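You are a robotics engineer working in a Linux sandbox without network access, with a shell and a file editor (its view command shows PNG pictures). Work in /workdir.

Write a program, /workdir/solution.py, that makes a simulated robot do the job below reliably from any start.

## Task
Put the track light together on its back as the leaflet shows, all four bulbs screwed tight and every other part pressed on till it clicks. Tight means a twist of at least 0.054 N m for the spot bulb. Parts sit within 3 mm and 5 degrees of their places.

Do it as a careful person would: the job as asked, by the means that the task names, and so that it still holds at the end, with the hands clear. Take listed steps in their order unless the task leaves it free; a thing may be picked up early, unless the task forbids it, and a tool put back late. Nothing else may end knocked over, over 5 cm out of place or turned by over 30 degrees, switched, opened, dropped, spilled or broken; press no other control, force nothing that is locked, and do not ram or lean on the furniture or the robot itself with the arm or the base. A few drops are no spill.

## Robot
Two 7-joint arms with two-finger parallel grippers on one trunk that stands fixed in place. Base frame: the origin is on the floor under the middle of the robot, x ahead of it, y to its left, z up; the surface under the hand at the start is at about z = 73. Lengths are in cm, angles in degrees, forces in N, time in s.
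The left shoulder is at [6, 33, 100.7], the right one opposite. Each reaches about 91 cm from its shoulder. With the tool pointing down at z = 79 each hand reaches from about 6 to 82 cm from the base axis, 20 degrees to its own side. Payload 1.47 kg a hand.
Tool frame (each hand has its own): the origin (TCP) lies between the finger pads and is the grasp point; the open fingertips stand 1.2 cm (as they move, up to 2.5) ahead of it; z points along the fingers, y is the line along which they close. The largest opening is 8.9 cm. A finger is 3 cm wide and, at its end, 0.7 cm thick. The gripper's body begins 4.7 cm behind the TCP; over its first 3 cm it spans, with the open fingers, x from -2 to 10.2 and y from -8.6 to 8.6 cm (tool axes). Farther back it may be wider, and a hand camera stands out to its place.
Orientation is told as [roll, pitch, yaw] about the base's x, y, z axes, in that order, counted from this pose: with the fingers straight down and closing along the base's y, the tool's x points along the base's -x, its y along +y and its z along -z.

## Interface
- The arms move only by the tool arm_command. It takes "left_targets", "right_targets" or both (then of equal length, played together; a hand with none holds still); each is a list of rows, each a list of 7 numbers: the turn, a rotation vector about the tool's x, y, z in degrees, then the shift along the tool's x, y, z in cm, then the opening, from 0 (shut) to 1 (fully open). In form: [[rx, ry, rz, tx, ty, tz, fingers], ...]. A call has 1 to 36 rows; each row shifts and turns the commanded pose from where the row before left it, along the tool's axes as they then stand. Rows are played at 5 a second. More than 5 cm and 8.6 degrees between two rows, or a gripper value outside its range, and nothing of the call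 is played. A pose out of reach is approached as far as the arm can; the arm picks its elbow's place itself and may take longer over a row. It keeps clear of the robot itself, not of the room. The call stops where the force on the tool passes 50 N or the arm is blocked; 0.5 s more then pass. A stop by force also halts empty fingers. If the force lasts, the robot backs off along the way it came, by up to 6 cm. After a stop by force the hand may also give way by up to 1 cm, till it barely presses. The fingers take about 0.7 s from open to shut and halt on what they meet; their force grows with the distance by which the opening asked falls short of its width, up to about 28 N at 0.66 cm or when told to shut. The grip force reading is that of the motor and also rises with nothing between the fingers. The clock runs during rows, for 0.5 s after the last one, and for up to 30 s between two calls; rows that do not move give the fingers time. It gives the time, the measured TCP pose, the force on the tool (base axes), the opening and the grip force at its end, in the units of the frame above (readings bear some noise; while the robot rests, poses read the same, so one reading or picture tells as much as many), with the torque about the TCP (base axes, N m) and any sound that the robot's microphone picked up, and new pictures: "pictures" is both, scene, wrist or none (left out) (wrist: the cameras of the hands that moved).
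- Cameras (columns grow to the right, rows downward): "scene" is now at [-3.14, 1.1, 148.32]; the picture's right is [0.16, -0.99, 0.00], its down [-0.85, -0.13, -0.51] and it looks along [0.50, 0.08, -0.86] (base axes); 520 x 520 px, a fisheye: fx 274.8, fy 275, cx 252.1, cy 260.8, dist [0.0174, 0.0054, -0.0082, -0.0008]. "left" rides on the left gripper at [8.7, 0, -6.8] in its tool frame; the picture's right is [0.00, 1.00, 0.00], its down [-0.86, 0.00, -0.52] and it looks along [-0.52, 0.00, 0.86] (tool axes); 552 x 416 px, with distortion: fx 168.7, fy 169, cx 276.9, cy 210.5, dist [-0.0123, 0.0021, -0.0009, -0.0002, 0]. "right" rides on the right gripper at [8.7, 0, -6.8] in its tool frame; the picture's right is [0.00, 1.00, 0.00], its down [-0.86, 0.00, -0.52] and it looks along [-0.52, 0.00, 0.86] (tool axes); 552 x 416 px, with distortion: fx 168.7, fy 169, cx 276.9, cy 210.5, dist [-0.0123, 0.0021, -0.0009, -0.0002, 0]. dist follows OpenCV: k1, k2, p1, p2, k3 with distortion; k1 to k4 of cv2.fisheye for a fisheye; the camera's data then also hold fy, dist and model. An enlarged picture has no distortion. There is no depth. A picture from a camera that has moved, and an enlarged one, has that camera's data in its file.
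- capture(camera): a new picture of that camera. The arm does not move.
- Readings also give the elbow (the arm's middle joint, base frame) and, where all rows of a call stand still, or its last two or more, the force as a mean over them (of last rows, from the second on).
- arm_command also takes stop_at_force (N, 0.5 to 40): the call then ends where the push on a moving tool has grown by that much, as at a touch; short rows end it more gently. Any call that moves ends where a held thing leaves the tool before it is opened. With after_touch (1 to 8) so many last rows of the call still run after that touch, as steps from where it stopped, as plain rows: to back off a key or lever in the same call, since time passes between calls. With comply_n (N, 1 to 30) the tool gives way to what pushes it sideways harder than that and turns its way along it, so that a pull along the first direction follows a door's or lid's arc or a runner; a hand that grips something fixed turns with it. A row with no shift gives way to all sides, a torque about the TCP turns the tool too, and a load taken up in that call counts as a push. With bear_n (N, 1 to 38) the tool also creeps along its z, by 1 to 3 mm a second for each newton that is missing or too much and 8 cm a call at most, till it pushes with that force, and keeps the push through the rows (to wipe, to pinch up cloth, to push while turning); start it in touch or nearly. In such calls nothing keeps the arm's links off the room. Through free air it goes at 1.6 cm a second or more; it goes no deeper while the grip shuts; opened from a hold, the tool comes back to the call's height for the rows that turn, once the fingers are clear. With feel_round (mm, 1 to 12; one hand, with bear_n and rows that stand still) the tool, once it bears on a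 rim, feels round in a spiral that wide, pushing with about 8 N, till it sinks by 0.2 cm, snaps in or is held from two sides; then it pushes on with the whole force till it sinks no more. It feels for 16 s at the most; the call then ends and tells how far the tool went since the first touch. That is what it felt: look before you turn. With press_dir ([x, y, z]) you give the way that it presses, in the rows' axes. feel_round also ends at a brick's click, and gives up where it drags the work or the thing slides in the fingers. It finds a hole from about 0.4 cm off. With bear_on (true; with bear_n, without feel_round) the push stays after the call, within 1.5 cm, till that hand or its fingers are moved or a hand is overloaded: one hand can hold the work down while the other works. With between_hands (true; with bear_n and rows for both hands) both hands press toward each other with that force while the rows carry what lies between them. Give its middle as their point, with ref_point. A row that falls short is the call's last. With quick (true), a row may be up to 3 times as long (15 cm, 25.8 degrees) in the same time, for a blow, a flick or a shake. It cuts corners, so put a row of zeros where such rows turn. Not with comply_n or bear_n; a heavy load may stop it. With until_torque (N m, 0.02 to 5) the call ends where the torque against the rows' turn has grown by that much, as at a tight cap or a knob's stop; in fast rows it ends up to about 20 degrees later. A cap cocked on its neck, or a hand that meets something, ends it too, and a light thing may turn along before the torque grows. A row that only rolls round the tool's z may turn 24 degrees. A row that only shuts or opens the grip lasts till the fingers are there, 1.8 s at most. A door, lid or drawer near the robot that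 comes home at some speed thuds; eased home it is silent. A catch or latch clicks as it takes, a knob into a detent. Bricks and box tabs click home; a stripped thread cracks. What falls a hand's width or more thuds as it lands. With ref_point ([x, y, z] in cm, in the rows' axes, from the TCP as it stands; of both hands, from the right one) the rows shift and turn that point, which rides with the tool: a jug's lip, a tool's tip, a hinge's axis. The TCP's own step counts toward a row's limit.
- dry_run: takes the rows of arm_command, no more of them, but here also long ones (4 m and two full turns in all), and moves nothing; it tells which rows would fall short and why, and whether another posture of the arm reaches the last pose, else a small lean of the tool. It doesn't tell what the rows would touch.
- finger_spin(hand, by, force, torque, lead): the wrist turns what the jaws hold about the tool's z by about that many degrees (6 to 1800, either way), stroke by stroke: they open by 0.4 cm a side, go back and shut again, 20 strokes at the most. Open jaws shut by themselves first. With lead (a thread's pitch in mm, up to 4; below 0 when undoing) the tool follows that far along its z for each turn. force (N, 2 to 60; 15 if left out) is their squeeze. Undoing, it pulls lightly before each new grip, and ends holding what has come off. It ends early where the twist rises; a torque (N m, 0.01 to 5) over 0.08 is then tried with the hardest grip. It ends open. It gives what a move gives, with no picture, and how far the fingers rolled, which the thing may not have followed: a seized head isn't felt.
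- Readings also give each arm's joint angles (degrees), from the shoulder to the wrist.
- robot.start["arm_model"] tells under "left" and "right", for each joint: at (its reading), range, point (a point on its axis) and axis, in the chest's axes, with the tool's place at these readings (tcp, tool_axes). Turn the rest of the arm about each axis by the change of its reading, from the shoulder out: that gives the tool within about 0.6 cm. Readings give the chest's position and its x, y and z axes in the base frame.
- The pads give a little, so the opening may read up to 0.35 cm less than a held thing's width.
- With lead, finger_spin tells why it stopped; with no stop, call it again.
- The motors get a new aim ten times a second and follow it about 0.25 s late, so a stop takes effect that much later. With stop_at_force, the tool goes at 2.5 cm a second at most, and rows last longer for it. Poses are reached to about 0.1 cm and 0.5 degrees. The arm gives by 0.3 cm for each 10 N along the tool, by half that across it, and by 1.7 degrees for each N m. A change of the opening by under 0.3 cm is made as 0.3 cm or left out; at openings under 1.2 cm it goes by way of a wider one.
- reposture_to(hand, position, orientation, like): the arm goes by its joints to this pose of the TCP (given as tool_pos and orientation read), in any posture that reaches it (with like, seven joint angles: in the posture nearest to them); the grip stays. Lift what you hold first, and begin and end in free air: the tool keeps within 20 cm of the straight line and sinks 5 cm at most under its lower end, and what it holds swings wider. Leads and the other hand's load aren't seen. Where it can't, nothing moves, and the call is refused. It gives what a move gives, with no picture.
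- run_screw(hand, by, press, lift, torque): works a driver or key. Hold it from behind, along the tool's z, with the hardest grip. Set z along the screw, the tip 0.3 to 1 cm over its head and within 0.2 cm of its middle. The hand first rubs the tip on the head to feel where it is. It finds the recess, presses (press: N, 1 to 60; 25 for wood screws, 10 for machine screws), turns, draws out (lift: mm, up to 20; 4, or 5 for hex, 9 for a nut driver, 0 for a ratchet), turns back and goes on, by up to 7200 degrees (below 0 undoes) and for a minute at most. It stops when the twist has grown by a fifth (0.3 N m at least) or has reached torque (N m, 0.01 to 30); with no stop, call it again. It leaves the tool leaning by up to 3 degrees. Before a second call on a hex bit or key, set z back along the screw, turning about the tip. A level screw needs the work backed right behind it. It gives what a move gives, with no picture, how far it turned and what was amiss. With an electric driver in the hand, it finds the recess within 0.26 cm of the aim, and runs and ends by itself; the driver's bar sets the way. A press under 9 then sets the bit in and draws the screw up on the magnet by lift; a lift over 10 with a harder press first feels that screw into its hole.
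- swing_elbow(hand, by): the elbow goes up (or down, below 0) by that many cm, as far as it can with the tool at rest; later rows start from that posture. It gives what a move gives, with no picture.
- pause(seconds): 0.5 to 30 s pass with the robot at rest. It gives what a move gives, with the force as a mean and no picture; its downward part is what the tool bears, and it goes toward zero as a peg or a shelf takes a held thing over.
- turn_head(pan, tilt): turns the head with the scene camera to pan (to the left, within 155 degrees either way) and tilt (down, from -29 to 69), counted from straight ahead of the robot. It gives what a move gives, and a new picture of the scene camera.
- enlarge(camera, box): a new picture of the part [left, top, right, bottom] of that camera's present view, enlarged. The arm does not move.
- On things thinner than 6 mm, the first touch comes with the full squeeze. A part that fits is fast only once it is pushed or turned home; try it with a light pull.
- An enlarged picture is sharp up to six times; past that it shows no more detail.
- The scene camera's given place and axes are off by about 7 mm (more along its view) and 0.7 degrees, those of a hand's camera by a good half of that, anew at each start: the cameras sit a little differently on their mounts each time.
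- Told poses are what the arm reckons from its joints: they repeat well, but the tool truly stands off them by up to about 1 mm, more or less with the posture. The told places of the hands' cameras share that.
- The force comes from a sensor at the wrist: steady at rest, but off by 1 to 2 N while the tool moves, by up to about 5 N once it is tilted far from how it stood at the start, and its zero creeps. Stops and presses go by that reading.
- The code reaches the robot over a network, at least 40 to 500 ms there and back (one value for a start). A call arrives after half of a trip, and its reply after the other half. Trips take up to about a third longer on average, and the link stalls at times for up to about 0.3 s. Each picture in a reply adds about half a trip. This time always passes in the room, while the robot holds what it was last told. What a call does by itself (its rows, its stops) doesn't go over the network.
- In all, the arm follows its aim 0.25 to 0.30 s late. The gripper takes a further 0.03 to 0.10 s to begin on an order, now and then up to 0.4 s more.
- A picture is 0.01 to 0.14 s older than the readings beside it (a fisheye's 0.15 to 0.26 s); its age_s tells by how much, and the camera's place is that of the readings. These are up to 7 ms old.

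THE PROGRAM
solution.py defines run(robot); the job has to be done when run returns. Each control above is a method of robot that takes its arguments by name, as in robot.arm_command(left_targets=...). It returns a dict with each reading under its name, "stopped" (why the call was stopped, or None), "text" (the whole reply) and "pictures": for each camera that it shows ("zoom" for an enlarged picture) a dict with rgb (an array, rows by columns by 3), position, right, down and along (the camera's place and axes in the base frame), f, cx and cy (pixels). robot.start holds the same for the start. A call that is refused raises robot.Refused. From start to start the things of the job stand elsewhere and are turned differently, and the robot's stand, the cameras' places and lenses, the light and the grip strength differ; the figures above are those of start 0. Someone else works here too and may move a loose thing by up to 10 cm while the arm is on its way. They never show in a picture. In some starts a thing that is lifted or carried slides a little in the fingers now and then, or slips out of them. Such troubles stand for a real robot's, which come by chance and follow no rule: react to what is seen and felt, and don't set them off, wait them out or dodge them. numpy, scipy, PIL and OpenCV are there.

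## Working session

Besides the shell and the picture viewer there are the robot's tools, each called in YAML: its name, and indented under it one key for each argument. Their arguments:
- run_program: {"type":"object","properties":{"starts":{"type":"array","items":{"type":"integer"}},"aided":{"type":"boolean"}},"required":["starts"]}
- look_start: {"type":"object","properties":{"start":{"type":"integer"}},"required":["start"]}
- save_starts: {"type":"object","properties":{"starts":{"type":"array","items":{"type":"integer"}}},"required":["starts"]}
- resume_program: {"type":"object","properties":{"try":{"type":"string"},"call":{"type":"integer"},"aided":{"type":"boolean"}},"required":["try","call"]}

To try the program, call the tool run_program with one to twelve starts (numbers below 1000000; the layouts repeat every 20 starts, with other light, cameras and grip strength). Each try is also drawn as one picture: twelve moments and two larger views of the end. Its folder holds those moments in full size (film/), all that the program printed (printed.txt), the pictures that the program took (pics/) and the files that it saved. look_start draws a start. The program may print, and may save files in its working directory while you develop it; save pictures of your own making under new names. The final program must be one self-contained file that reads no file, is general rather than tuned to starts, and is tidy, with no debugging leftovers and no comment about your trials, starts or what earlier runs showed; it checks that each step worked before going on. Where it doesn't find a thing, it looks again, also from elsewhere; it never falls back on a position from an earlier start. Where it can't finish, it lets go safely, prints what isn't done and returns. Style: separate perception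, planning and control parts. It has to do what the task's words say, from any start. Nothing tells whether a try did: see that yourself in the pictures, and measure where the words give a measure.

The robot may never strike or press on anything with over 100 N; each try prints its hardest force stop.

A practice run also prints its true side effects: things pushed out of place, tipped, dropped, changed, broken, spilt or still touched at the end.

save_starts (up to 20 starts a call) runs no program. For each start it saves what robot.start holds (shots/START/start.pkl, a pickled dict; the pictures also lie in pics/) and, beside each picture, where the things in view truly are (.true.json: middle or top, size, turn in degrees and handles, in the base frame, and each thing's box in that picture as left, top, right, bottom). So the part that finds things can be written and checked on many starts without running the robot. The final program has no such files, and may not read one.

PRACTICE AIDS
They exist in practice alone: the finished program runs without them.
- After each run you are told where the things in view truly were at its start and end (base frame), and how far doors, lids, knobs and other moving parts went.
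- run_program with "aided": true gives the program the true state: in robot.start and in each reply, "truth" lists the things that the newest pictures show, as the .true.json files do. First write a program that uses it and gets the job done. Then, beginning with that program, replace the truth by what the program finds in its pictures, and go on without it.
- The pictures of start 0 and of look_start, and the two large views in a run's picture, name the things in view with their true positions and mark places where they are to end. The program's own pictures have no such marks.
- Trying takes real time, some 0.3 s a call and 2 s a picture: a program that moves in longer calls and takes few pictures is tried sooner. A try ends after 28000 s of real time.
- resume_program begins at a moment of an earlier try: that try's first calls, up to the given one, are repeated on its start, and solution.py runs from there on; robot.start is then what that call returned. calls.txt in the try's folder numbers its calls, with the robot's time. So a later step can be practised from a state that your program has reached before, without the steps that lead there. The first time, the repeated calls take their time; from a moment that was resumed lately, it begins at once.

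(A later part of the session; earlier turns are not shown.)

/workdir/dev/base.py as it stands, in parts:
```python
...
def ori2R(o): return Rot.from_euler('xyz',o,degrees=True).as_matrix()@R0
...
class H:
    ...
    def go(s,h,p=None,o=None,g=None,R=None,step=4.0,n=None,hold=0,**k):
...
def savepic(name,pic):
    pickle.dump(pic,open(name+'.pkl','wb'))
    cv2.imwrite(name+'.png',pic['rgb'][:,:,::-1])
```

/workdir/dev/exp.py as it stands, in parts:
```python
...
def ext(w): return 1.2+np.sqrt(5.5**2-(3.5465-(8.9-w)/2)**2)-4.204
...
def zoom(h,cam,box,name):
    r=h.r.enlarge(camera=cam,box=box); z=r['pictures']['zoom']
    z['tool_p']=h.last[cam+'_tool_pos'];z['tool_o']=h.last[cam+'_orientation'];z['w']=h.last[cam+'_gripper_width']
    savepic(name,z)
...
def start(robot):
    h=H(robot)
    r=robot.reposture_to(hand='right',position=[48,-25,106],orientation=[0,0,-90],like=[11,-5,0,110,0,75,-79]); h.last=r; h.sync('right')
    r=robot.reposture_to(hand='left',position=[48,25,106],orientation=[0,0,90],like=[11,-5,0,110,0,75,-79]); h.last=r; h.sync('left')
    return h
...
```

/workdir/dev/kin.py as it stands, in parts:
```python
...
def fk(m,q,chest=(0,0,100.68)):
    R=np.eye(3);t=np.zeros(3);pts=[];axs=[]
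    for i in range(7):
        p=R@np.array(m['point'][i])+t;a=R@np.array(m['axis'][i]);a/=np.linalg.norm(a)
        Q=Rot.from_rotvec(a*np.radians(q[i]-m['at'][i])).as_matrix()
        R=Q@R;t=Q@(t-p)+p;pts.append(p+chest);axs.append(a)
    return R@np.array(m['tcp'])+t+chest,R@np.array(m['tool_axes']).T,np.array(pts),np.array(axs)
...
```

```bash
cd /workdir; cat dev/base.py dev/exp.py dev/kin.py dev/cal0.py dev/meas.py
```

```text
import numpy as np, cv2, pickle, json
from scipy.spatial.transform import Rotation as Rot
R0=np.diag([-1.,1.,-1.])
def ori2R(o): return Rot.from_euler('xyz',o,degrees=True).as_matrix()@R0
def R2ori(R): return Rot.from_matrix(R@R0.T).as_euler('xyz',degrees=True)
class H:
    verbose=False
    def say(s,h,tag=''):
        L=s.last
        extra=[l for l in L['text'].split('\n') if not (l.startswith(('left_','right_','t:','chest','head','stops so')) or 'joints allow' in l)]
        print(tag,L[h+'_tool_pos'],L[h+'_orientation'],'F',L[h+'_force'],'Tz',L[h+'_wrist_torque'][2],'w',L[h+'_gripper_width'],'t',L['t'],*extra)
    def fix(s,h,p,o):
        # close the loop on the measured pose
        s.go(h,p,o,hold=1)
        for i in range(3):
            s.sync(h)
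            if np.abs(s.p[h]-p).max()<0.04: break
            s.go(h,p,o,hold=1)
        s.p[h]=np.array(p,float); s.R[h]=ori2R(o)
    def __init__(s,robot):
        s.r=robot; s.last=robot.start
        s.p={h:np.array(s.last[h+'_tool_pos'],float) for h in('left','right')}
        s.R={h:ori2R(s.last[h+'_orientation']) for h in('left','right')}
        s.g={h:min(1,s.last[h+'_gripper_width']/8.89) for h in('left','right')}
    def sync(s,h):
        s.p[h]=np.array(s.last[h+'_tool_pos'],float); s.R[h]=ori2R(s.last[h+'_orientation'])
    def rows(s,h,p,R,g,step=4.0,ang=8.0,n=None):
        p0,Ra=s.p[h],s.R[h]
        rv=Rot.from_matrix(Ra.T@R).as_rotvec()
        if n is None: n=max(1,int(np.ceil(max(np.linalg.norm(p-p0)/step,np.degrees(np.linalg.norm(rv))/ang))))
        out=[];Rc=Ra
        for i in range(n):
            d=Rc.T@((p-p0)/n)
            out.append(list(np.degrees(rv)/n)+list(d)+[g])
            Rc=Rc@Rot.from_rotvec(rv/n).as_matrix()
        return [[float(x) for x in r] for r in out]
    def go(s,h,p=None,o=None,g=None,R=None,step=4.0,n=None,hold=0,**k):
        p=s.p[h] if p is None else np.array(p,float)
        if R is None: R=s.R[h] if o is None else ori2R(o)
        g=s.g[h] if g is None else g
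        rows=s.rows(h,p,R,g,step,n=n)+[[0,0,0,0,0,0,g]]*hold
        for i in range(0,len(rows),36):
            s.last=s.r.arm_command(**{h+'_targets':rows[i:i+36]},**k)
        s.p[h],s.R[h],s.g[h]=p,R,g
        L=s.last
        if s.verbose or L['stopped']: s.say(h,np.round(p,2))
        if L['stopped']: s.sync(h)
        return L
def savepic(name,pic):
    pickle.dump(pic,open(name+'.pkl','wb'))
    cv2.imwrite(name+'.png',pic['rgb'][:,:,::-1])
def px(pic,P):
    d=np.array(P)-pic['position']; z=d@pic['along']
    return pic['cx']+pic['f']*(d@pic['right'])/z, pic['cy']+pic['f']*(d@pic['down'])/z
def ext(w): return 1.2+np.sqrt(5.5**2-(3.5465-(8.9-w)/2)**2)-4.204
def sounds(r): return [l for l in r['text'].split('\n') if not l.startswith(('left_','right_','t:','chest','head'))]
def zoom(h,cam,box,name):
    r=h.r.enlarge(camera=cam,box=box); z=r['pictures']['zoom']
    z['tool_p']=h.last[cam+'_tool_pos'];z['tool_o']=h.last[cam+'_orientation'];z['w']=h.last[cam+'_gripper_width']
    savepic(name,z)
def pick(h,hand,xy,top,depth,w,yaw,safe=90,g=0.0):
    o=[0,0,yaw]
    p=h.p[hand].copy()
    if p[2]<safe: h.go(hand,[p[0],p[1],safe])
    h.go(hand,[xy[0],xy[1],max(safe,88)],o,g=min(1,(w+1.6)/8.89))
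    z=top-depth+ext(w)
    h.go(hand,[xy[0],xy[1],z+2],o,step=2.5);h.fix(hand,[xy[0],xy[1],z],o)
    h.last=h.r.arm_command(**{hand+'_targets':[[0,0,0,0,0,0,max(0,(w+d)/8.89)] for d in (1.0,0.65,0.3,-0.05,-0.4,-0.75)]+[[0,0,0,0,0,0,0]]*2}); h.g[hand]=0; h.say(hand,'gripped')
    h.go(hand,[xy[0],xy[1],z+3],o,step=1.5)
    h.go(hand,[xy[0],xy[1],safe],o,hold=2)
    return z
def probe(h,hand,z_end,dz=0.1,fmax=35):
    while h.p[hand][2]>z_end:
        p=h.p[hand]-[0,0,dz]
        r=h.go(hand,p); h.say(hand,'  %.2f'%p[2])
        if r[hand+'_force'][2]>fmax or r['stopped']: break
def show(h,hand,name):
    p0=h.p[hand].copy();R=h.R[hand].copy()
    h.go(hand,[48,12,104],[0,0,90])
    h.go(hand,[42,0,108],[-60,0,90],hold=2)
    r=h.r.turn_head(pan=0,tilt=40); pic=r['pictures']['scene']
    P=h.p[hand]+h.R[hand]@[0,0,2.5]
    u,v=px(pic,P)
    r=h.r.enlarge(camera='scene',box=[int(u-35),int(v-35),int(u+35),int(v+35)]); savepic(name,r['pictures']['zoom'])
    h.go(hand,[48,12,104],[0,0,90])
def start(robot):
    h=H(robot)
    r=robot.reposture_to(hand='right',position=[48,-25,106],orientation=[0,0,-90],like=[11,-5,0,110,0,75,-79]); h.last=r; h.sync('right')
    r=robot.reposture_to(hand='left',position=[48,25,106],orientation=[0,0,90],like=[11,-5,0,110,0,75,-79]); h.last=r; h.sync('left')
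    return h
def sideview(h,name,hand='left'):
    # the other hand looks at the held part from the side and a little below
    other='right' if hand=='left' else 'left'; s=1 if hand=='left' else -1
    h.go(hand,[50,s*8,108],[0,0,s*90+s*0],hold=1)
    h.go(other,[50,-s*18,98],[s*75,0,0],hold=2) if 0 else None
def cmd(h,hand,tag,rows,**k):
    try: h.last=h.r.arm_command(**{hand+'_targets':rows},**k)
    except h.r.Refused as e: print(tag,'REFUSED',e); return
    h.sync(hand); h.say(hand,tag); return h.last
def down(h,hand,d,f=4,step=0.25):
    n=int(np.ceil(d/step)); return cmd(h,hand,'down',[[0,0,0,0,0,d/n,h.g[hand]]]*n,stop_at_force=f)
def still(h,hand,n): return [[0,0,0,0,0,0,h.g[hand]]]*n
def release(h,hand,w,up=10):
    h.go(hand,g=min(1,(w+1.6)/8.89),hold=2); h.say(hand,'open'); h.sync(hand); h.go(hand,h.p[hand]+[0,0,up],step=2.5)
import numpy as np
from scipy.spatial.transform import Rotation as Rot
from scipy.optimize import least_squares
def fk(m,q,chest=(0,0,100.68)):
    R=np.eye(3);t=np.zeros(3);pts=[];axs=[]
    for i in range(7):
        p=R@np.array(m['point'][i])+t;a=R@np.array(m['axis'][i]);a/=np.linalg.norm(a)
        Q=Rot.from_rotvec(a*np.radians(q[i]-m['at'][i])).as_matrix()
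        R=Q@R;t=Q@(t-p)+p;pts.append(p+chest);axs.append(a)
    return R@np.array(m['tcp'])+t+chest,R@np.array(m['tool_axes']).T,np.array(pts),np.array(axs)
def ik(m,p,R,q0):
    def res(q):
        P,Q,_,_=fk(m,q)
        return np.r_[P-p,Rot.from_matrix(Q@R.T).as_rotvec()*30,0.05*q[2]]
    return least_squares(res,q0).x
import sys; sys.path.insert(0,'dev')
from base import *
from scipy.optimize import least_squares
np.set_printoptions(precision=3,suppress=True,linewidth=150)
def cam(p,d=np.zeros(6)):
    C=np.c_[p['right'],p['down'],p['along']]; U,_,V=np.linalg.svd(C); C=U@V
    return p['position']+C@d[:3], C@Rot.from_rotvec(np.radians(d[3:6])).as_matrix()
def proj(p,P,d=np.zeros(6)):
    o,C=cam(p,d); X=(np.atleast_2d(P)-o)@C; x=X[:,0]/X[:,2];y=X[:,1]/X[:,2]
    if 'dist' in p:
        k1,k2,p1,p2,k3=p['dist'];r=x*x+y*y;s=1+k1*r+k2*r*r+k3*r**3
        x,y=x*s+2*p1*x*y+p2*(r+2*x*x),y*s+p1*(r+2*y*y)+2*p2*x*y
    return np.c_[p['cx']+p['f']*x,p['cy']+p.get('fy',p['f'])*y]
def ortho(p,c,z,half,res,d=np.zeros(6),hy=None):
    hy=hy or half
    xs=np.arange(-half,half+1e-6,res); ys=np.arange(-hy,hy+1e-6,res)
    X,Y=np.meshgrid(c[0]+xs,c[1]+ys,indexing='ij')
    uv=proj(p,np.c_[X.ravel(),Y.ravel(),np.full(X.size,z)],d).astype(np.float32).reshape(*X.shape,2)
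    return cv2.remap(p['rgb'],uv[...,0],uv[...,1],cv2.INTER_CUBIC),xs+c[0],ys+c[1]
def dots(p,c):
    im,xs,ys=ortho(p,c,81.9,3,0.02); f=im.astype(float)
    yel=(f[...,0]+f[...,1])/2-f[...,2]
    m=((yel>70)&(f[...,1]>150)).astype(np.uint8)
    n,l,st,ce=cv2.connectedComponentsWithStats(m)
    k=[i for i in range(1,n) if 500<st[i,4]<1800 and abs(st[i,2]-st[i,3])<8]
    if len(k)!=7: return None
    P=np.c_[xs[0]+ce[k,1]*0.02,ys[0]+ce[k,0]*0.02]
    return proj(p,np.r_[P.mean(0),81.9])[0]
if __name__=='__main__':
  for suffix in ('z0',''):
    obs=[]
    for k in range(8):
        p=pickle.load(open(f'runs/005_start0/c{k}{suffix}.pkl','rb'))
        for j,c in enumerate([(45.5,35.2),(45.5,26.2)]):
            u=dots(p,c)
            if u is not None: obs.append((p,j,u,k))
    def res(x): return np.concatenate([(proj(p,x[6+3*j:9+3*j],x[:6])[0]-u)/p['f']*np.linalg.norm(p['position']-x[6+3*j:9+3*j]) for p,j,u,k in obs])
    s=least_squares(res,np.r_[np.zeros(6),45.5,35.2,81.9,45.5,26.2,81.9])
    print(s.x); print([(k,j) for p,j,u,k in obs]); print(s.fun)
import sys; sys.path.insert(0,'dev')
from cal0 import *
D0=np.array([0.03,0.106,0.653,0.192,-0.025,0.381])
L=lambda n,r='runs/005_start0': pickle.load(open(f'{r}/{n}.pkl','rb'))
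def ray(p,u,v,d=D0):
    K=np.array([[p['f'],0,p['cx']],[0,p.get('fy',p['f']),p['cy']],[0,0,1]])
    x,y=cv2.undistortPoints(np.array([[[u,v]]],float),K,p.get('dist',np.zeros(5)))[0,0]
    o,C=cam(p,d); r=C@[x,y,1]; return o,r/np.linalg.norm(r)
def hit(p,u,v,val,ax=2,d=D0):
    o,r=ray(p,u,v,d); return o+r*(val-o[ax])/r[ax]
def tri(*obs,d=D0):
    A=np.zeros((3,3));b=np.zeros(3)
    for p,u,v in obs:
        o,r=ray(p,u,v,d);M=np.eye(3)-np.outer(r,r);A+=M;b+=M@o
    return np.linalg.solve(A,b)
def grid(im,xs,ys,step=1):
    im=im[:,:,::-1].copy()
    for x in np.arange(np.ceil(xs[0]),xs[-1],step):
        r=int(round((x-xs[0])/(xs[1]-xs[0]))); cv2.line(im,(0,r),(12,r),(0,255,0),1); cv2.putText(im,f'{x:g}',(14,r+4),0,0.35,(0,255,0),1)
    for y in np.arange(np.ceil(ys[0]),ys[-1],step):
        c=int(round((y-ys[0])/(ys[1]-ys[0]))); cv2.line(im,(c,0),(c,12),(0,255,0),1); cv2.putText(im,f'{y:g}',(c-6,24),0,0.35,(0,255,0),1)
    return im
```

View /workdir/start0/pics/000_scene.png

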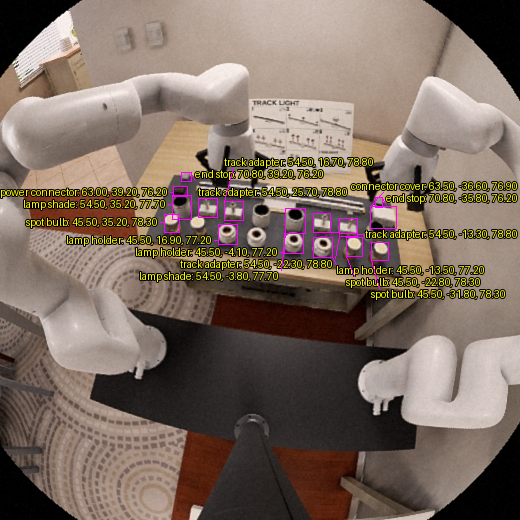

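```bash
cd /workdir; ls runs/005_start0 runs/004_start0 runs/012_start0 | tr '\n' ' '; echo; ls shots/0 shots/0/pics; cat shots/0/pics/*scene*.true.json | head -c 3000; python3 - <<'E'
import pickle
s=pickle.load(open('shots/0/start.pkl','rb'))
print(s.keys()); print({k:(v if k!='rgb' else v.shape) for k,v in s['pictures']['left'].items()}); print({k:(v if k!='rgb' else v.shape) for k,v in s['pictures']['scene'].items()})
E
```

```text
runs/004_start0: adap.pkl adap.png adap2.pkl adap2.png bulb.pkl bulb.png bulb2.pkl bulb2.png calls.txt conn.pkl conn.png film film.png holder.pkl holder.png holder2.pkl holder2.png l0.pkl l0.png leaf0.pkl leaf0.png leaf1.pkl leaf1.png leaf2.pkl leaf2.png leaf3.pkl leaf3.png leaf4.pkl leaf4.png leaf5.pkl leaf5.png p0.pkl p0.png p1.pkl p1.png pics printed.txt shade.pkl shade.png solution.py stop.pkl stop.png t0.pkl t0.png t1.pkl t1.png t2.pkl t2.png t3.pkl t3.png tz0.pkl tz0.png tz1.pkl tz1.png tz2.pkl tz2.png tz3.pkl tz3.png  runs/005_start0: c0.pkl c0.png c0z0.pkl c0z0.png c1.pkl c1.png c1z0.pkl c1z0.png c2.pkl c2.png c2z0.pkl c2z0.png c3.pkl c3.png c3z0.pkl c3z0.png c4.pkl c4.png c4z0.pkl c4z0.png c5.pkl c5.png c5z0.pkl c5z0.png c6.pkl c6.png c6z0.pkl c6z0.png c7.pkl c7.png c7z0.pkl c7z0.png calls.txt film film.png pics printed.txt r0.pkl r0.png r0z0.pkl r0z0.png r1.pkl r1.png r1z0.pkl r1z0.png r2.pkl r2.png r2z0.pkl r2z0.png r3.pkl r3.png r4.pkl r4.png solution.py t0.pkl t0.png t0z0.pkl t0z0.png t1.pkl t1.png t1z0.pkl t1z0.png t2.pkl t2.png t2z0.pkl t2z0.png t3.pkl t3.png t3z0.pkl t3z0.png t4.pkl t4.png t4z0.pkl t4z0.png t5.pkl t5.png t5z0.pkl t5z0.png t5z1.pkl t5z1.png  runs/012_start0: calls.txt film film.png pics pre_bulb.pkl pre_bulb.png pre_shade.pkl pre_shade.png printed.txt solution.py top_bulb.pkl top_bulb.png top_shade.pkl top_shade.png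 
shots/0:
pics
start.pkl

shots/0/pics:
000_left.json
000_left.png
000_left.true.json
000_right.json
000_right.png
000_right.true.json
000_scene.json
000_scene.png
000_scene.true.json
{"time_s": 0.0, "things": [{"name": "end stop", "centre": [70.8, 39.2, 76.2], "size": [2.6, 3.5, 2.8], "yaw": -90.0, "tilt": 0, "foot_top_z": [74.8, 77.6], "box": [181, 172, 191, 181]}, {"name": "track adapter", "centre": [54.5, 25.7, 78.8], "size": [5.6, 3.2, 8.0], "yaw": -90.0, "tilt": 0, "foot_top_z": [74.8, 82.8], "box": [198, 198, 217, 217]}, {"name": "track adapter", "centre": [54.5, -13.3, 78.8], "size": [5.6, 3.2, 8.0], "yaw": -90.0, "tilt": 0, "foot_top_z": [74.8, 82.8], "box": [313, 213, 330, 232]}, {"name": "track adapter", "centre": [54.5, -22.3, 78.8], "size": [5.6, 3.2, 8.0], "yaw": -90.0, "tilt": 0, "foot_top_z": [74.8, 82.8], "box": [339, 218, 357, 236]}, {"name": "end stop", "centre": [70.8, -35.8, 76.2], "size": [2.6, 3.5, 2.8], "yaw": -90.0, "tilt": 0, "foot_top_z": [74.8, 77.6], "box": [375, 197, 382, 207]}, {"name": "lamp holder", "centre": [45.5, 16.9, 77.2], "size": [5.6, 5.6, 4.8], "yaw": -90.0, "tilt": 0, "foot_top_z": [74.8, 79.6], "box": [218, 224, 237, 244]}, {"name": "lamp holder", "centre": [45.5, -4.1, 77.2], "size": [5.6, 5.6, 4.8], "yaw": -90.0, "tilt": 0, "foot_top_z": [74.8, 79.6], "box": [284, 233, 303, 253]}, {"name": "power connector", "centre": [63.0, 39.2, 76.2], "size": [4.4, 3.2, 2.8], "yaw": -90.0, "tilt": 0, "foot_top_z": [74.8, 77.5], "box": [173, 186, 187, 196]}, {"name": "lamp holder", "centre": [45.5, -13.5, 77.2], "size": [5.6, 5.6, 4.8], "yaw": -90.0, "tilt": 0, "foot_top_z": [74.8, 79.6], "box": [313, 237, 332, 257]}, {"name": "spot bulb", "centre": [45.5, 35.2, 78.3], "size": [4.6, 4.6, 7.1], "yaw": -90.0, "tilt": 0, "foot_top_z": [74.8,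 81.9], "box": [164, 214, 179, 232]}, {"name": "connector cover", "centre": [63.5, -36.6, 76.9], "size": [8.5, 5.6, 4.2], "yaw": -90.0, "tilt": 0, "foot_top_z": [74.8, 79.0], "box": [370, 206, 396, 228]}, {"name": "spot bulb", "centre": [45.5, -22.8, 78.3], "size": [4.6, 4.6, 7.1], "yaw": -90.0, "tilt": 0, "foot_top_z": [74.8, 81.9], "box": [346, 237, 362, 256]}, {"name": "spot bulb", "centre": [45.5, -31.8, 78.3], "size": [4.6, 4.6, 7.1], "yaw": -90.0, "tilt": 0, "foot_top_z": [74.8, 81.9], "box": [371, 242, 388, 260]}, {"name": "lamp shade", "centre": [54.5, 35.2, 77.7], "size": [5.8, 5.8, 5.8], "yaw": -90.0, "tilt": 0, "foot_top_z": [74.8, 80.6], "box": [172, 195, 191, 219]}, {"name": "track adapter", "centre": [54.5, 16.7, 78.8], "size": [5.6, 3.2, 8.0], "yaw": -90.0, "tilt": 0, "foot_top_z": [74.8, 82.8], "box": [224, 201, 243, 220]}, {"name": "lamp shade", "centre": [54.5, -3.8, 77.7], "size": [5.8, 5.8, 5.8], "yaw": -90.0, "tilt": 0, "foot_top_z": [74.8, 80.6], "box": [285, 208, 305, 233]}]}dict_keys(['stopped', 'text', 't', 'left_tool_pos', 'left_orientation', 'left_force', 'left_wrist_torque', 'left_gripper_width', 'left_grip_force', 'left_joint angles', 'left_elbow', 'right_tool_pos', 'right_orientation', 'right_force', 'right_wrist_torque', 'right_gripper_width', 'right_grip_force', 'right_joint angles', 'right_elbow', 'chest position', 'chest axes', 'head pan, tilt', 'pictures', 'arm_model'])
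{'position': array([ 35.74,  13.26, 109.2 ]), 'right': array([-1.e-03,  1.e+00,  4.e-04]), 'down': array([8.568e-01, 7.000e-04, 5.156e-01]), 'along': array([ 0.5156,  0.0009, -0.8568]), 'f': 168.7, 'cx': 276.9, 'cy': 210.5, 'fy': 169.0, 'dist': array([-0.0123,  0.0021, -0.0009, -0.0002,  0.    ]), 'model': 'radial', 'age_s': 0.034, 'rgb': (416, 552, 3)}
{'position': array([ -3.14,   1.1 , 148.32]), 'right': array([ 0.1553, -0.9879,  0.    ]), 'down': array([-0.8504, -0.1336, -0.509 ]), 'along': array([ 0.5028,  0.079 , -0.8608]), 'f': 274.8, 'cx': 252.1, 'cy': 260.8, 'fy': 275.0, 'dist': array([ 0.0174,  0.0054, -0.0082, -0.0008]), 'model': 'fisheye', 'age_s': 0.212, 'rgb': (520, 520, 3)}
```

```bash
cd /workdir; python3 dev/mont.py /tmp/m.png 3 -w 520 runs/004_start0/p0.png runs/005_start0/t1.png runs/005_start0/t1z0.png runs/004_start0/adap.png runs/004_start0/holder.png runs/004_start0/conn.png runs/004_start0/stop.png runs/004_start0/shade.png runs/004_start0/bulb.png; cat dev/mont.py
```

```text
import sys,cv2,numpy as np
def mont(files,out,cols=2,rot=False,w=None):
    ims=[]
    for f in files:
        im=cv2.imread(f)
        if im is None: print('missing',f); continue
        if rot: im=im[::-1,::-1].copy()
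        if w: im=cv2.resize(im,(w,int(im.shape[0]*w/im.shape[1])),interpolation=cv2.INTER_CUBIC if w>im.shape[1] else cv2.INTER_AREA)
        cv2.putText(im,f.split('/')[-1],(5,15),0,0.5,(0,255,255),1); ims.append(im)
    H=max(i.shape[0] for i in ims);W=max(i.shape[1] for i in ims)
    rows=(len(ims)+cols-1)//cols
    o=np.zeros((rows*H,cols*W,3),np.uint8)
    for k,i in enumerate(ims): o[k//cols*H:k//cols*H+i.shape[0],k%cols*W:k%cols*W+i.shape[1]]=i
    cv2.imwrite(out,o)
if __name__=='__main__':
    a=sys.argv[1:]; rot='-r' in a; a=[x for x in a if x!='-r']
    w=None
    if '-w' in a: i=a.index('-w'); w=int(a[i+1]); del a[i:i+2]
    mont(a[2:],a[0],int(a[1]),rot,w)
```

View /tmp/m.png

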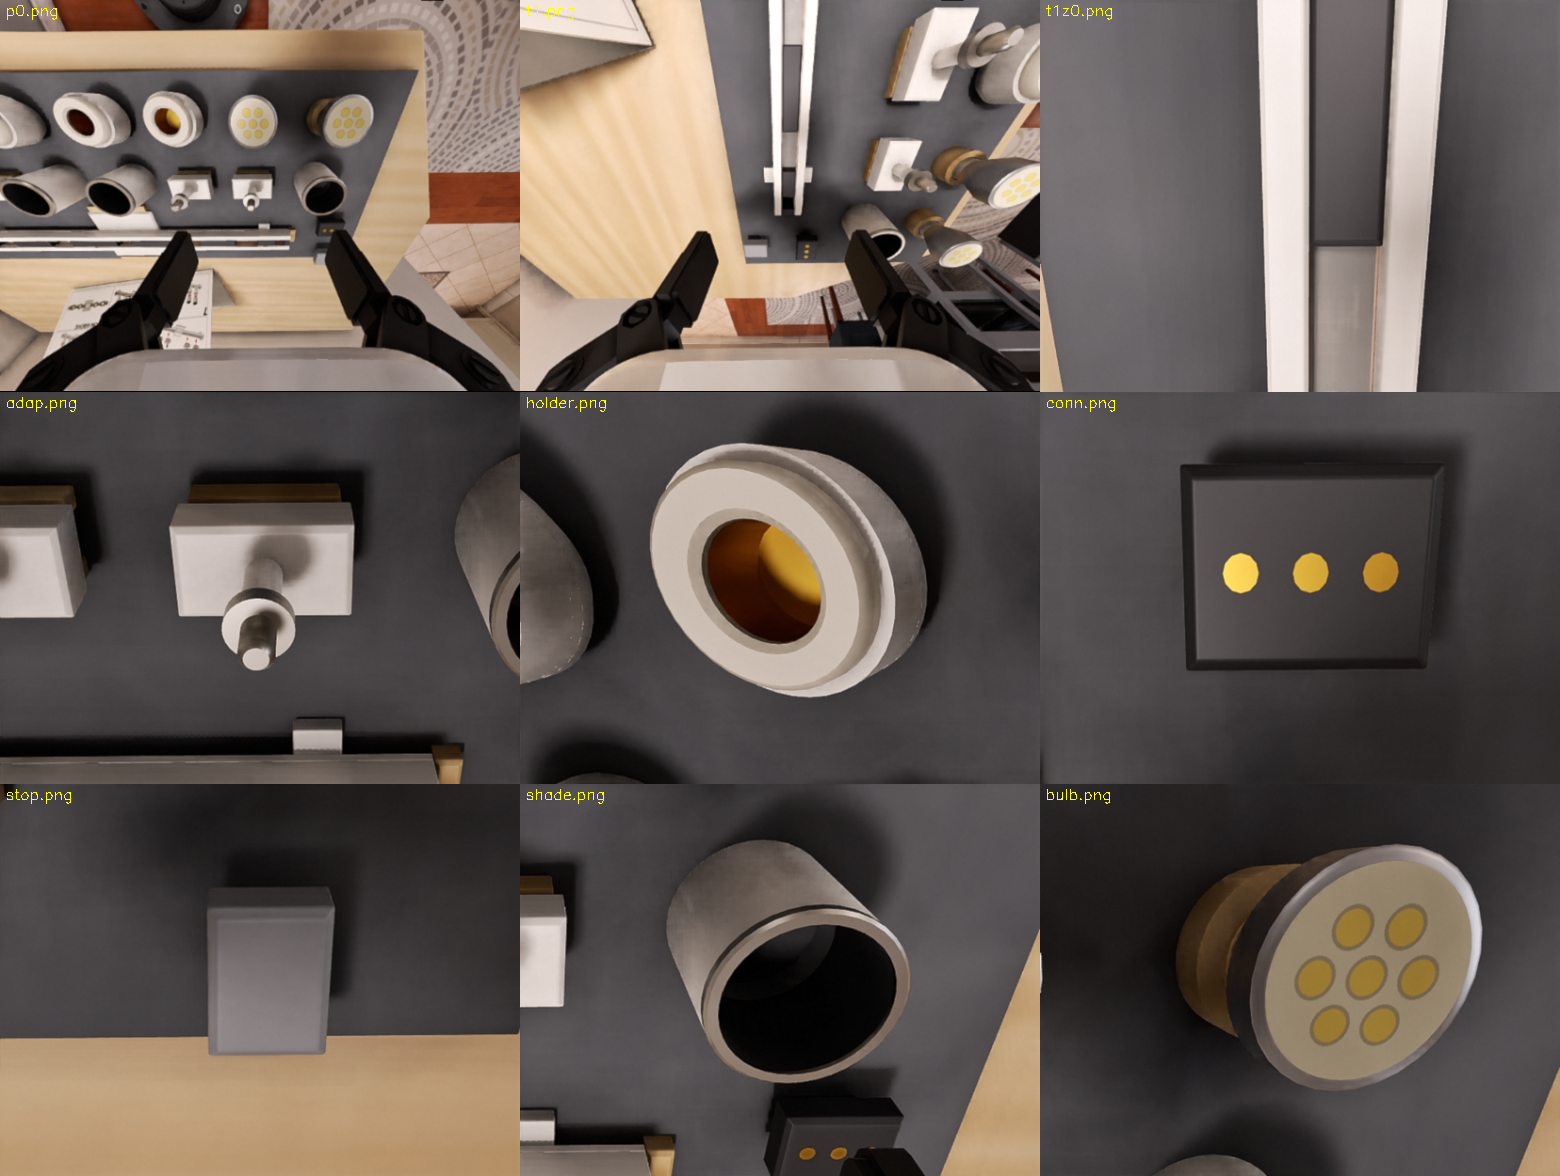

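```bash
cd /workdir; sed -n '/^def run/,$p' runs/012_start0/solution.py; cut -c1-260 runs/012_start0/printed.txt | head -70
```

```text
def run(robot):
    h=start(robot); L='left'; R='right'; o=[0,0,90]; BOX=[166,150,386,315]
    z=pick(h,L,(54.5,25.7),78.2,1.7,3.2,90,safe=92)
    h.go(L,[66,24.2,92],o); h.fix(L,[66,24.2,z+3],o); press(h,L)
    release(h,L,3.2,14); x,y=h.p[L][:2]
    z=pick(h,L,(45.5,16.9),79.6,3.0,5.6,90,safe=94)
    h.go(L,[x,y,94],o); h.fix(L,[x,y,z+10],o); press(h,L);  x,y=h.p[L][:2]
    release(h,L,5.6,10)
    z=pick(h,L,(45.5,26.2),81.9,1.9,4.6,90,safe=98)
    h.go(L,[x,y,98],o); h.fix(L,[x,y,z+13.5],o); zoom(h,L,BOX,'pre_bulb'); down(h,L,4,5)
    cmd(h,L,'bear',still(h,L,6),bear_n=4,comply_n=2)
    for k in range(5):
        h.last=robot.finger_spin(hand=L,by=360,force=15,torque=0.07,lead=2.8); h.sync(L); h.say(L,'spin')
    h.g[L]=h.last['left_gripper_width']/8.89
    release(h,L,4.6,6); h.go(L,o=o); zoom(h,L,[196,120,356,240],'top_bulb'); h.go(L,[x,y,104],o)
    z=pick(h,L,(54.5,35.2),80.6,2.6,5.8,90,safe=102)
    h.go(L,[x,y,102],o); h.fix(L,[x,y,z+19],o); zoom(h,L,BOX,'pre_shade'); down(h,L,8,5); press(h,L)
    release(h,L,5.8,6); zoom(h,L,[196,120,356,240],'top_shade')
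gripped [54.49, 25.71, 78.96] [0.1, 0.2, 89.5] F [-0.2, -0.4, 0.3] Tz 0.0 w 3.2 t 12.2
down [66.04, 24.22, 81.29] [0.1, 0.2, 90.0] F [-0.4, -0.5, -0.2] Tz 0.02 w 3.2 t 22.4 stopped in row 5 (left hand): the force on the tool changed by as much as was asked; the commanded pose now lies on the row's line, as far along as the tool got
bear8 [66.03, 24.21, 81.01] [-0.1, 0.2, 90.1] F [-1.6, 0.1, 5.7] Tz 0.0 w 3.2 t 24.2
bear16 [66.03, 24.18, 80.8] [-0.1, -0.1, 90.0] F [-3.1, -0.1, 14.7] Tz 0.01 w 3.2 t 26.1
bear24 [66.01, 24.21, 80.35] [-0.4, 0.1, 90.0] F [-3.9, 0.2, 24.0] Tz 0.0 w 3.2 t 27.9 heard: snap
open [66.09, 24.24, 80.33] [-0.3, 0.1, 90.0] F [0.0, -0.2, 0.8] Tz 0.0 w 4.79 t 29.8
gripped [45.58, 16.89, 78.78] [0.0, -0.4, 90.0] F [-0.3, -0.5, -0.3] Tz 0.0 w 5.62 t 41.4
down [66.04, 24.19, 87.59] [-0.1, 0.2, 90.0] F [0.7, -0.9, -1.1] Tz 0.0 w 5.62 t 51.5 stopped in row 7 (left hand): the force on the tool changed by as much as was asked; the commanded pose now lies on the row's line, as far along as the tool got
bear8 [66.06, 24.19, 87.39] [0.0, -0.1, 89.9] F [-1.0, -1.3, 6.2] Tz 0.01 w 5.62 t 53.4
bear16 [66.09, 24.18, 87.22] [-0.4, -0.1, 89.9] F [-2.4, -0.2, 15.0] Tz 0.0 w 5.62 t 55.2
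bear24 [66.1, 24.17, 86.72] [-0.6, -0.1, 89.9] F [-4.2, -1.0, 21.6] Tz 0.01 w 5.62 t 57.0 heard: snap
open [66.17, 24.19, 86.72] [-0.5, -0.1, 89.9] F [0.2, 0.0, 0.0] Tz 0.01 w 7.2 t 58.9
gripped [45.49, 26.13, 82.4] [-0.2, 0.0, 89.9] F [0.2, -0.2, 0.0] Tz 0.0 w 4.64 t 72.5
down [66.11, 24.12, 93.2] [-0.2, 0.0, 89.9] F [0.2, -0.1, 0.7] Tz 0.0 w 4.61 t 85.0 stopped in row 14 (left hand): the force on the tool changed by as much as was asked; the commanded pose now lies on the row's line, as far along as the tool got
bear [66.11, 24.11, 93.2] [-0.1, -0.1, 89.9] F [-0.6, 0.1, 3.6] Tz 0.0 w 4.61 t 86.8
spin [66.07, 24.26, 92.88] [0.2, 0.3, 89.9] F [-0.2, -0.4, -0.4] Tz 0.0 w 6.8 t 115.1 fingers rolled: 360.0 strokes: 3
spin [66.02, 24.18, 92.56] [1.0, -0.6, 153.9] F [0.0, -0.5, 0.2] Tz 0.0 w 6.84 t 151.7 fingers rolled: 311.0 strokes: 4 stopped: the twist at the wrist rose to the torque asked for
spin [66.03, 24.19, 92.58] [1.0, -0.6, 151.8] F [0.0, -0.3, 0.5] Tz 0.0 w 6.77 t 163.7 fingers rolled: 1.0 strokes: 2 stopped: the twist at the wrist rose to the torque asked for
spin [66.03, 24.2, 92.6] [1.1, -0.6, 151.6] F [0.1, -0.1, 0.2] Tz -0.01 w 6.77 t 175.7 fingers rolled: 1.0 strokes: 2 stopped: the twist at the wrist rose to the torque asked for
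spin [66.07, 24.23, 92.62] [1.2, -0.6, 151.6] F [-0.7, -0.2, -0.3] Tz 0.0 w 6.77 t 187.7 fingers rolled: 0.0 strokes: 2 stopped: the twist at the wrist rose to the torque asked for
open [66.07, 24.23, 92.62] [1.2, -0.6, 151.6] F [-0.3, -0.5, -0.2] Tz -0.01 w 6.16 t 189.3
gripped [54.44, 35.23, 80.18] [0.3, 0.5, 89.8] F [-0.1, -0.5, 0.4] Tz 0.0 w 5.8 t 204.6
down [66.1, 24.15, 92.07] [-0.2, 0.1, 90.0] F [0.3, -0.4, 0.4] Tz 0.0 w 5.8 t 218.2 stopped in row 31 (left hand): the force on the tool changed by as much as was asked; the commanded pose now lies on the row's line, as far along as the tool got
down [66.1, 24.15, 92.07] [-0.2, 0.1, 89.9] F [0.0, -0.4, 0.8] Tz 0.0 w 5.8 t 219.5 stopped in row 3 (left hand): the force on the tool changed by as much as was asked; the commanded pose now lies on the row's line, as far along as the tool got
bear8 [66.13, 24.15, 92.05] [-0.1, 0.2, 89.9] F [-2.2, 0.2, 7.3] Tz -0.01 w 5.8 t 221.3
bear16 [66.16, 24.13, 92.03] [-0.2, 0.3, 89.9] F [-2.8, 0.3, 15.6] Tz -0.01 w 5.8 t 223.2
bear24 [66.14, 24.11, 91.08] [-0.5, 0.3, 89.9] F [-2.1, 0.6, 17.2] Tz -0.02 w 5.8 t 225.0
open [66.19, 24.12, 91.07] [-0.4, 0.3, 89.9] F [0.0, 0.0, 0.6] Tz 0.0 w 7.42 t 226.9
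```

```bash
cd /workdir; python3 - <<'E'
import pickle,numpy as np,glob
np.set_printoptions(precision=2,suppress=True,linewidth=150)
s=pickle.load(open('shots/0/start.pkl','rb'))
m=s['arm_model']['left']
import sys; sys.path.insert(0,'dev')
from kin import *
print(m['range'])
P,R,pts,ax=fk(m,[0,0,0,0,0,0,0]); print(P); print(np.c_[pts,ax])
for f in ['runs/005_start0/c0z0.pkl','runs/005_start0/t1z0.pkl','runs/004_start0/adap.pkl','runs/012_start0/pre_bulb.pkl','runs/004_start0/leaf0.pkl']:
    p=pickle.load(open(f,'rb')); print(f,p['rgb'].shape,p['f'],p['cx'],p['cy'],[k for k in p])
E
grep -n "enlarge" runs/012_start0/calls.txt runs/004_start0/calls.txt | head -8
```

```text
[[-175.0, 175.0], [-116.0, 118.0], [-175.0, 175.0], [-3.0, 181.0], [-175.0, 175.0], [-95.0, 178.0], [-175.0, 175.0]]
[ -4.11  33.01 188.91]
[[  6.    33.   100.68   0.     0.    -1.  ]
 [  6.    33.   100.68   0.     1.     0.  ]
 [  6.    33.   129.98   0.     0.    -1.  ]
 [ 11.25  33.   129.98   0.     1.    -0.  ]
 [  3.5   33.   164.23  -0.    -0.    -1.  ]
 [  3.5   33.   164.23   0.     1.    -0.  ]
 [ -4.1   33.01 173.93   0.    -0.    -1.  ]]
runs/005_start0/c0z0.pkl (417, 552, 3) 420.0 245.2 261.0 ['position', 'right', 'down', 'along', 'f', 'cx', 'cy', 'age_s', 'rgb', 'tool_p', 'tool_o', 'q', 'raw']
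runs/005_start0/t1z0.pkl (417, 552, 3) 771.3 279.8 581.9 ['position', 'right', 'down', 'along', 'f', 'cx', 'cy', 'age_s', 'rgb', 'tool_p', 'tool_o', 'q', 'raw']
runs/004_start0/adap.pkl (417, 552, 3) 773.9 321.4 233.5 ['position', 'right', 'down', 'along', 'f', 'cx', 'cy', 'age_s', 'rgb']
runs/012_start0/pre_bulb.pkl (417, 552, 3) 419.1 278.1 152.8 ['position', 'right', 'down', 'along', 'f', 'cx', 'cy', 'age_s', 'rgb', 'tool_p', 'tool_o', 'w']
runs/004_start0/leaf0.pkl (417, 552, 3) 822.5 677.9 443.5 ['position', 'right', 'down', 'along', 'f', 'cx', 'cy', 'age_s', 'rgb']
runs/012_start0/calls.txt:54:54 81.5 s enlarge
runs/012_start0/calls.txt:65:65 192.9 s enlarge
runs/012_start0/calls.txt:79:79 211.5 s enlarge
runs/012_start0/calls.txt:87:87 228.4 s enlarge
runs/004_start0/calls.txt:2:2 2.5 s enlarge
runs/004_start0/calls.txt:3:3 2.7 s enlarge
runs/004_start0/calls.txt:4:4 2.9 s enlarge
runs/004_start0/calls.txt:5:5 3.0 s enlarge
```

```bash
cd /workdir; sed -n '/^def run/,$p' runs/005_start0/solution.py; cut -c1-220 runs/005_start0/printed.txt | head -30; python3 - <<'E'
import pickle,numpy as np
for k in ['c%d'%i for i in range(8)]+['r%d'%i for i in range(5)]:
    p=pickle.load(open(f'runs/005_start0/{k}.pkl','rb')); print(k,p['tool_p'],p['tool_o'],p['q'])
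E
```

```text
def run(robot):
    h=H(robot)
    r=robot.reposture_to(hand='right',position=[48,-25,106],orientation=[0,0,-90],like=[11,-5,0,110,0,75,-79]); print(r['text']); h.last=r; h.sync('right')
    r=robot.reposture_to(hand='left',position=[48,25,106],orientation=[0,0,90],like=[11,-5,0,110,0,75,-79]); print(r['text']); h.last=r; h.sync('left')
    B=[45.5,30.7,81.9]
    for k,(p,o) in enumerate([([47,32,92],[0,0,90]),([47,32,104],[0,0,90]),([47,32,92],[0,0,180]),([47,32,92],[0,0,20]),([47,36,94],[0,20,90]),([47,26,92],[0,-20,90]),([42,32,94],[20,0,90]),([52,32,94],[-20,0,90])]):
        shot(h,robot,'left',f'c{k}',p,o,[(B,110)])
    for k,y in enumerate([38,28,18,8]):
        shot(h,robot,'left',f't{k}',[67,y,88],[0,0,90],[([67,y-7,77],60)])
    shot(h,robot,'left',f't4',[67,10,100],[0,0,90],[([67,1.7,77],70)])
    shot(h,robot,'left',f't5',[58,25,90],[0,-35,0],[([67,25,77],90),([70.8,39.2,76],50)])
    h.go('left',[48,30,106],[0,0,90])
    for k,y in enumerate([-36,-24,-6]):
        shot(h,robot,'right',f'r{k}',[67,y,90],[0,0,-90],[([67,y+5,77],60)])
    shot(h,robot,'right',f'r3',[45,-32,92],[0,0,-90])
    shot(h,robot,'right',f'r4',[55,-32,110],[0,0,-90])
t: 2.1
left_tool_pos: [44.35, 13.26, 102.47]
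left_orientation: [0.0, 0.0, 0.1]
left_force: [-0.6, -0.5, 0.6]
left_wrist_torque: [0.08, -0.1, 0.0]
left_gripper_width: 8.89
left_grip_force: 0.1
left_joint angles: [46.7, -9.6, -18.1, 117.2, -3.1, 71.9, -150.1]
left_elbow: [7.18, 34.11, 130.39]
right_tool_pos: [48.02, -25.03, 105.94]
right_orientation: [-0.2, 0.2, -90.1]
right_force: [-0.3, 0.3, 0.4]
right_wrist_torque: [-0.03, -0.04, 0.0]
right_gripper_width: 8.89
right_grip_force: 0.1
right_joint angles: [11.5, -10.0, -0.8, 112.4, 0.1, 77.6, -79.3]
right_elbow: [6.12, -33.09, 130.51]
chest position: [0.02, 0.01, 100.68]
chest axes: [[1.0, 0.0001, 0.0], [-0.0001, 1.0, -0.0001], [0.0, 0.0001, 1.0]]
head pan, tilt: [8.9, 59.4]
t: 4.4
left_tool_pos: [48.04, 25.01, 106.04]
left_orientation: [-0.1, -0.2, 89.9]
left_force: [-0.2, -0.1, 0.0]
left_wrist_torque: [0.03, -0.03, 0.0]
left_gripper_width: 8.89
left_grip_force: 0.0
left_joint angles: [11.4, -10.1, -0.5, 112.4, -0.3, 77.6, -79.1]
left_elbow: [6.1, 33.02, 130.5]
right_tool_pos: [47.99, -25.04, 105.97]
c0 [46.91, 31.93, 91.9] [0.1, 0.4, 90.0] [7.6, -8.1, -6.2, 134.0, -0.6, 54.2, -88.1]
c1 [46.9, 31.94, 103.92] [0.1, 0.4, 90.0] [7.7, -13.5, -5.8, 119.2, -1.0, 74.4, -87.6]
c2 [46.86, 31.96, 91.94] [0.1, 0.1, -179.9] [-0.2, -8.3, 1.6, 134.3, 0.4, 53.9, 1.2]
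c3 [46.91, 31.95, 92.01] [0.0, 0.2, 20.1] [10.8, -8.1, -9.1, 133.8, -1.5, 54.4, -157.3]
c4 [46.9, 35.93, 93.95] [0.2, 20.1, 90.2] [2.4, -6.3, -15.8, 129.1, 20.0, 63.3, -113.2]
c5 [46.89, 25.93, 91.94] [0.4, -19.9, 90.2] [11.9, -2.1, 7.1, 127.8, -20.7, 63.0, -59.9]
c6 [41.96, 31.93, 93.95] [19.9, 0.2, 90.3] [4.4, -3.0, -3.1, 123.1, 0.6, 79.8, -88.7]
c7 [51.98, 31.95, 93.95] [-19.7, 0.2, 90.3] [4.2, -11.8, -2.8, 141.3, -1.8, 30.7, -86.9]
r0 [67.05, -35.99, 90.15] [0.3, -0.2, -89.9] [1.9, 30.5, -6.0, 86.4, 3.2, 63.0, -94.7]
r1 [67.04, -24.02, 90.14] [0.3, -0.2, -90.0] [10.7, 31.6, -2.9, 84.5, 1.4, 63.7, -82.4]
r2 [66.95, -5.97, 90.09] [0.3, -0.2, -89.9] [23.5, 43.8, 0.9, 64.6, -1.0, 71.4, -65.7]
r3 [45.06, -32.01, 92.02] [0.3, -0.2, -90.0] [11.1, -12.1, -9.3, 137.8, -2.6, 53.9, -86.4]
r4 [54.99, -31.99, 110.12] [0.3, -0.2, -89.9] [10.7, 2.6, -9.7, 92.0, 0.2, 85.2, -89.1]
```

```bash
cd /workdir; cat dev/base.py dev/exp.py > solution.py; cat >> solution.py <<'E'
def zoom_at(h,hand,name,P,rad):
    L=h.last; T=ori2R(L[hand+'_orientation']); p=np.array(L[hand+'_tool_pos'])
    c=T.T@(np.array(P)-p)-[8.68,0,-6.74]
    X=np.array([c[1],c@[-.856,0,-.517],c@[-.517,0,.856]]); k=h.r.start['pictures'][hand]
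    u=k['cx']+k['f']*X[0]/X[2]; v=k['cy']+k['f']*X[1]/X[2]; r=k['f']*rad/X[2]*np.linalg.norm(X)/X[2]
    box=[int(max(0,u-r*1.33)),int(max(0,v-r)),int(min(551,u+r*1.33)),int(min(415,v+r))]
    z=h.r.enlarge(camera=hand,box=box)['pictures']['zoom']; z['tool_p']=L[hand+'_tool_pos'];z['tool_o']=L[hand+'_orientation'];z['w']=L[hand+'_gripper_width'];z['box']=box
    savepic(name,z)
def run(robot):
    h=start(robot); first=abs(robot.start['left_tool_pos'][0]-44.35)<0.02
    pickle.dump(robot.start,open('start.pkl','wb'))
    for hand,s,B in(('left',1,[45.5,26.2,81.9]),('right',-1,[45.5,-22.8,81.9])):
        o=[0,0,90*s]; n=hand[0]
        for k,y in enumerate((18,36)):
            r=h.go(hand,[57,s*y,102],o,hold=2,pictures='wrist'); savepic(f'{n}_s{k}',r['pictures'][hand]); zoom(h,hand,[96,0,456,270],f'{n}_s{k}z')
        for k,(rx,ry,yaw,q) in enumerate([(0,0,0,(3,0,20)),(0,0,0,(7,0,8)),(0,0,70*s,(2,0,8)),(0,0,-50*s,(2,0,8)),(20,0,0,(2,0,10)),(-20,0,0,(2,0,10)),(0,20,0,(2,0,10)),(0,-20,0,(2,0,10))]):
            R=ori2R([0,0,90*s+yaw])@Rot.from_euler('xy',[rx,ry],degrees=True).as_matrix()
            h.go(hand,np.array(B)-R@q,R=R,hold=2); zoom_at(h,hand,f'{n}_c{k}',B,4)
        h.go(hand,[47,s*25,94],o)
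        parts=[('bulb',45.5,26.2,81.9,1.9,4.6),('holder',45.5,16.9,79.6,3.0,5.6),('adapter',54.5,25.7,78.2,1.7,3.2),('shade',54.5,35.2,80.6,2.6,5.8),('conn',63,39.2,77.55,1.25,3.2),('stop',70.8,39.2,77.6,1.25,3.5)] if s>0 else [('cover',63.5,-36.6,79,2.0,5.6),('stop',70.8,-35.8,77.6,1.25,3.5)]
        for name,x,y,top,d,w in parts:
            z=top-d+ext(w); P=[x,y,top-0.5]
            h.go(hand,[x,y,87],o,g=(w+1.6)/8.89,hold=2); zoom_at(h,hand,f'{n}_{name}_h',P,5)
            h.go(hand,[x,y,z],o,step=2.5,hold=2); zoom_at(h,hand,f'{n}_{name}_g',P,4.2)
            h.go(hand,[x,y,87],o)
            if first:
                for k,(dx,dy,yaw) in enumerate([(0,8.7,0),(-9,4,0),(-4,0,-90),(-3,-3,60)]):
                    h.go(hand,[x+dx,y+s*dy if s>0 else y-min(dy,4),87],[0,0,s*(90+yaw)],hold=2); zoom_at(h,hand,f'{n}_{name}_m{k}',[x,y,top-1],4.5)
                h.go(hand,[x-3,y,87],o)
        for k,(off,dy) in enumerate([(28.7,4),(22.5,8.7),(12,0),(0,4)]):
            y=1.7+s*off
            h.go(hand,[66,y+s*dy,87],o,hold=2); zoom_at(h,hand,f'{n}_t{k}',[66,y,77.4],4)
        h.go(hand,[44,s*33,104],o)
    print('done',h.last['t'])
E
```

```text
(no output)
```

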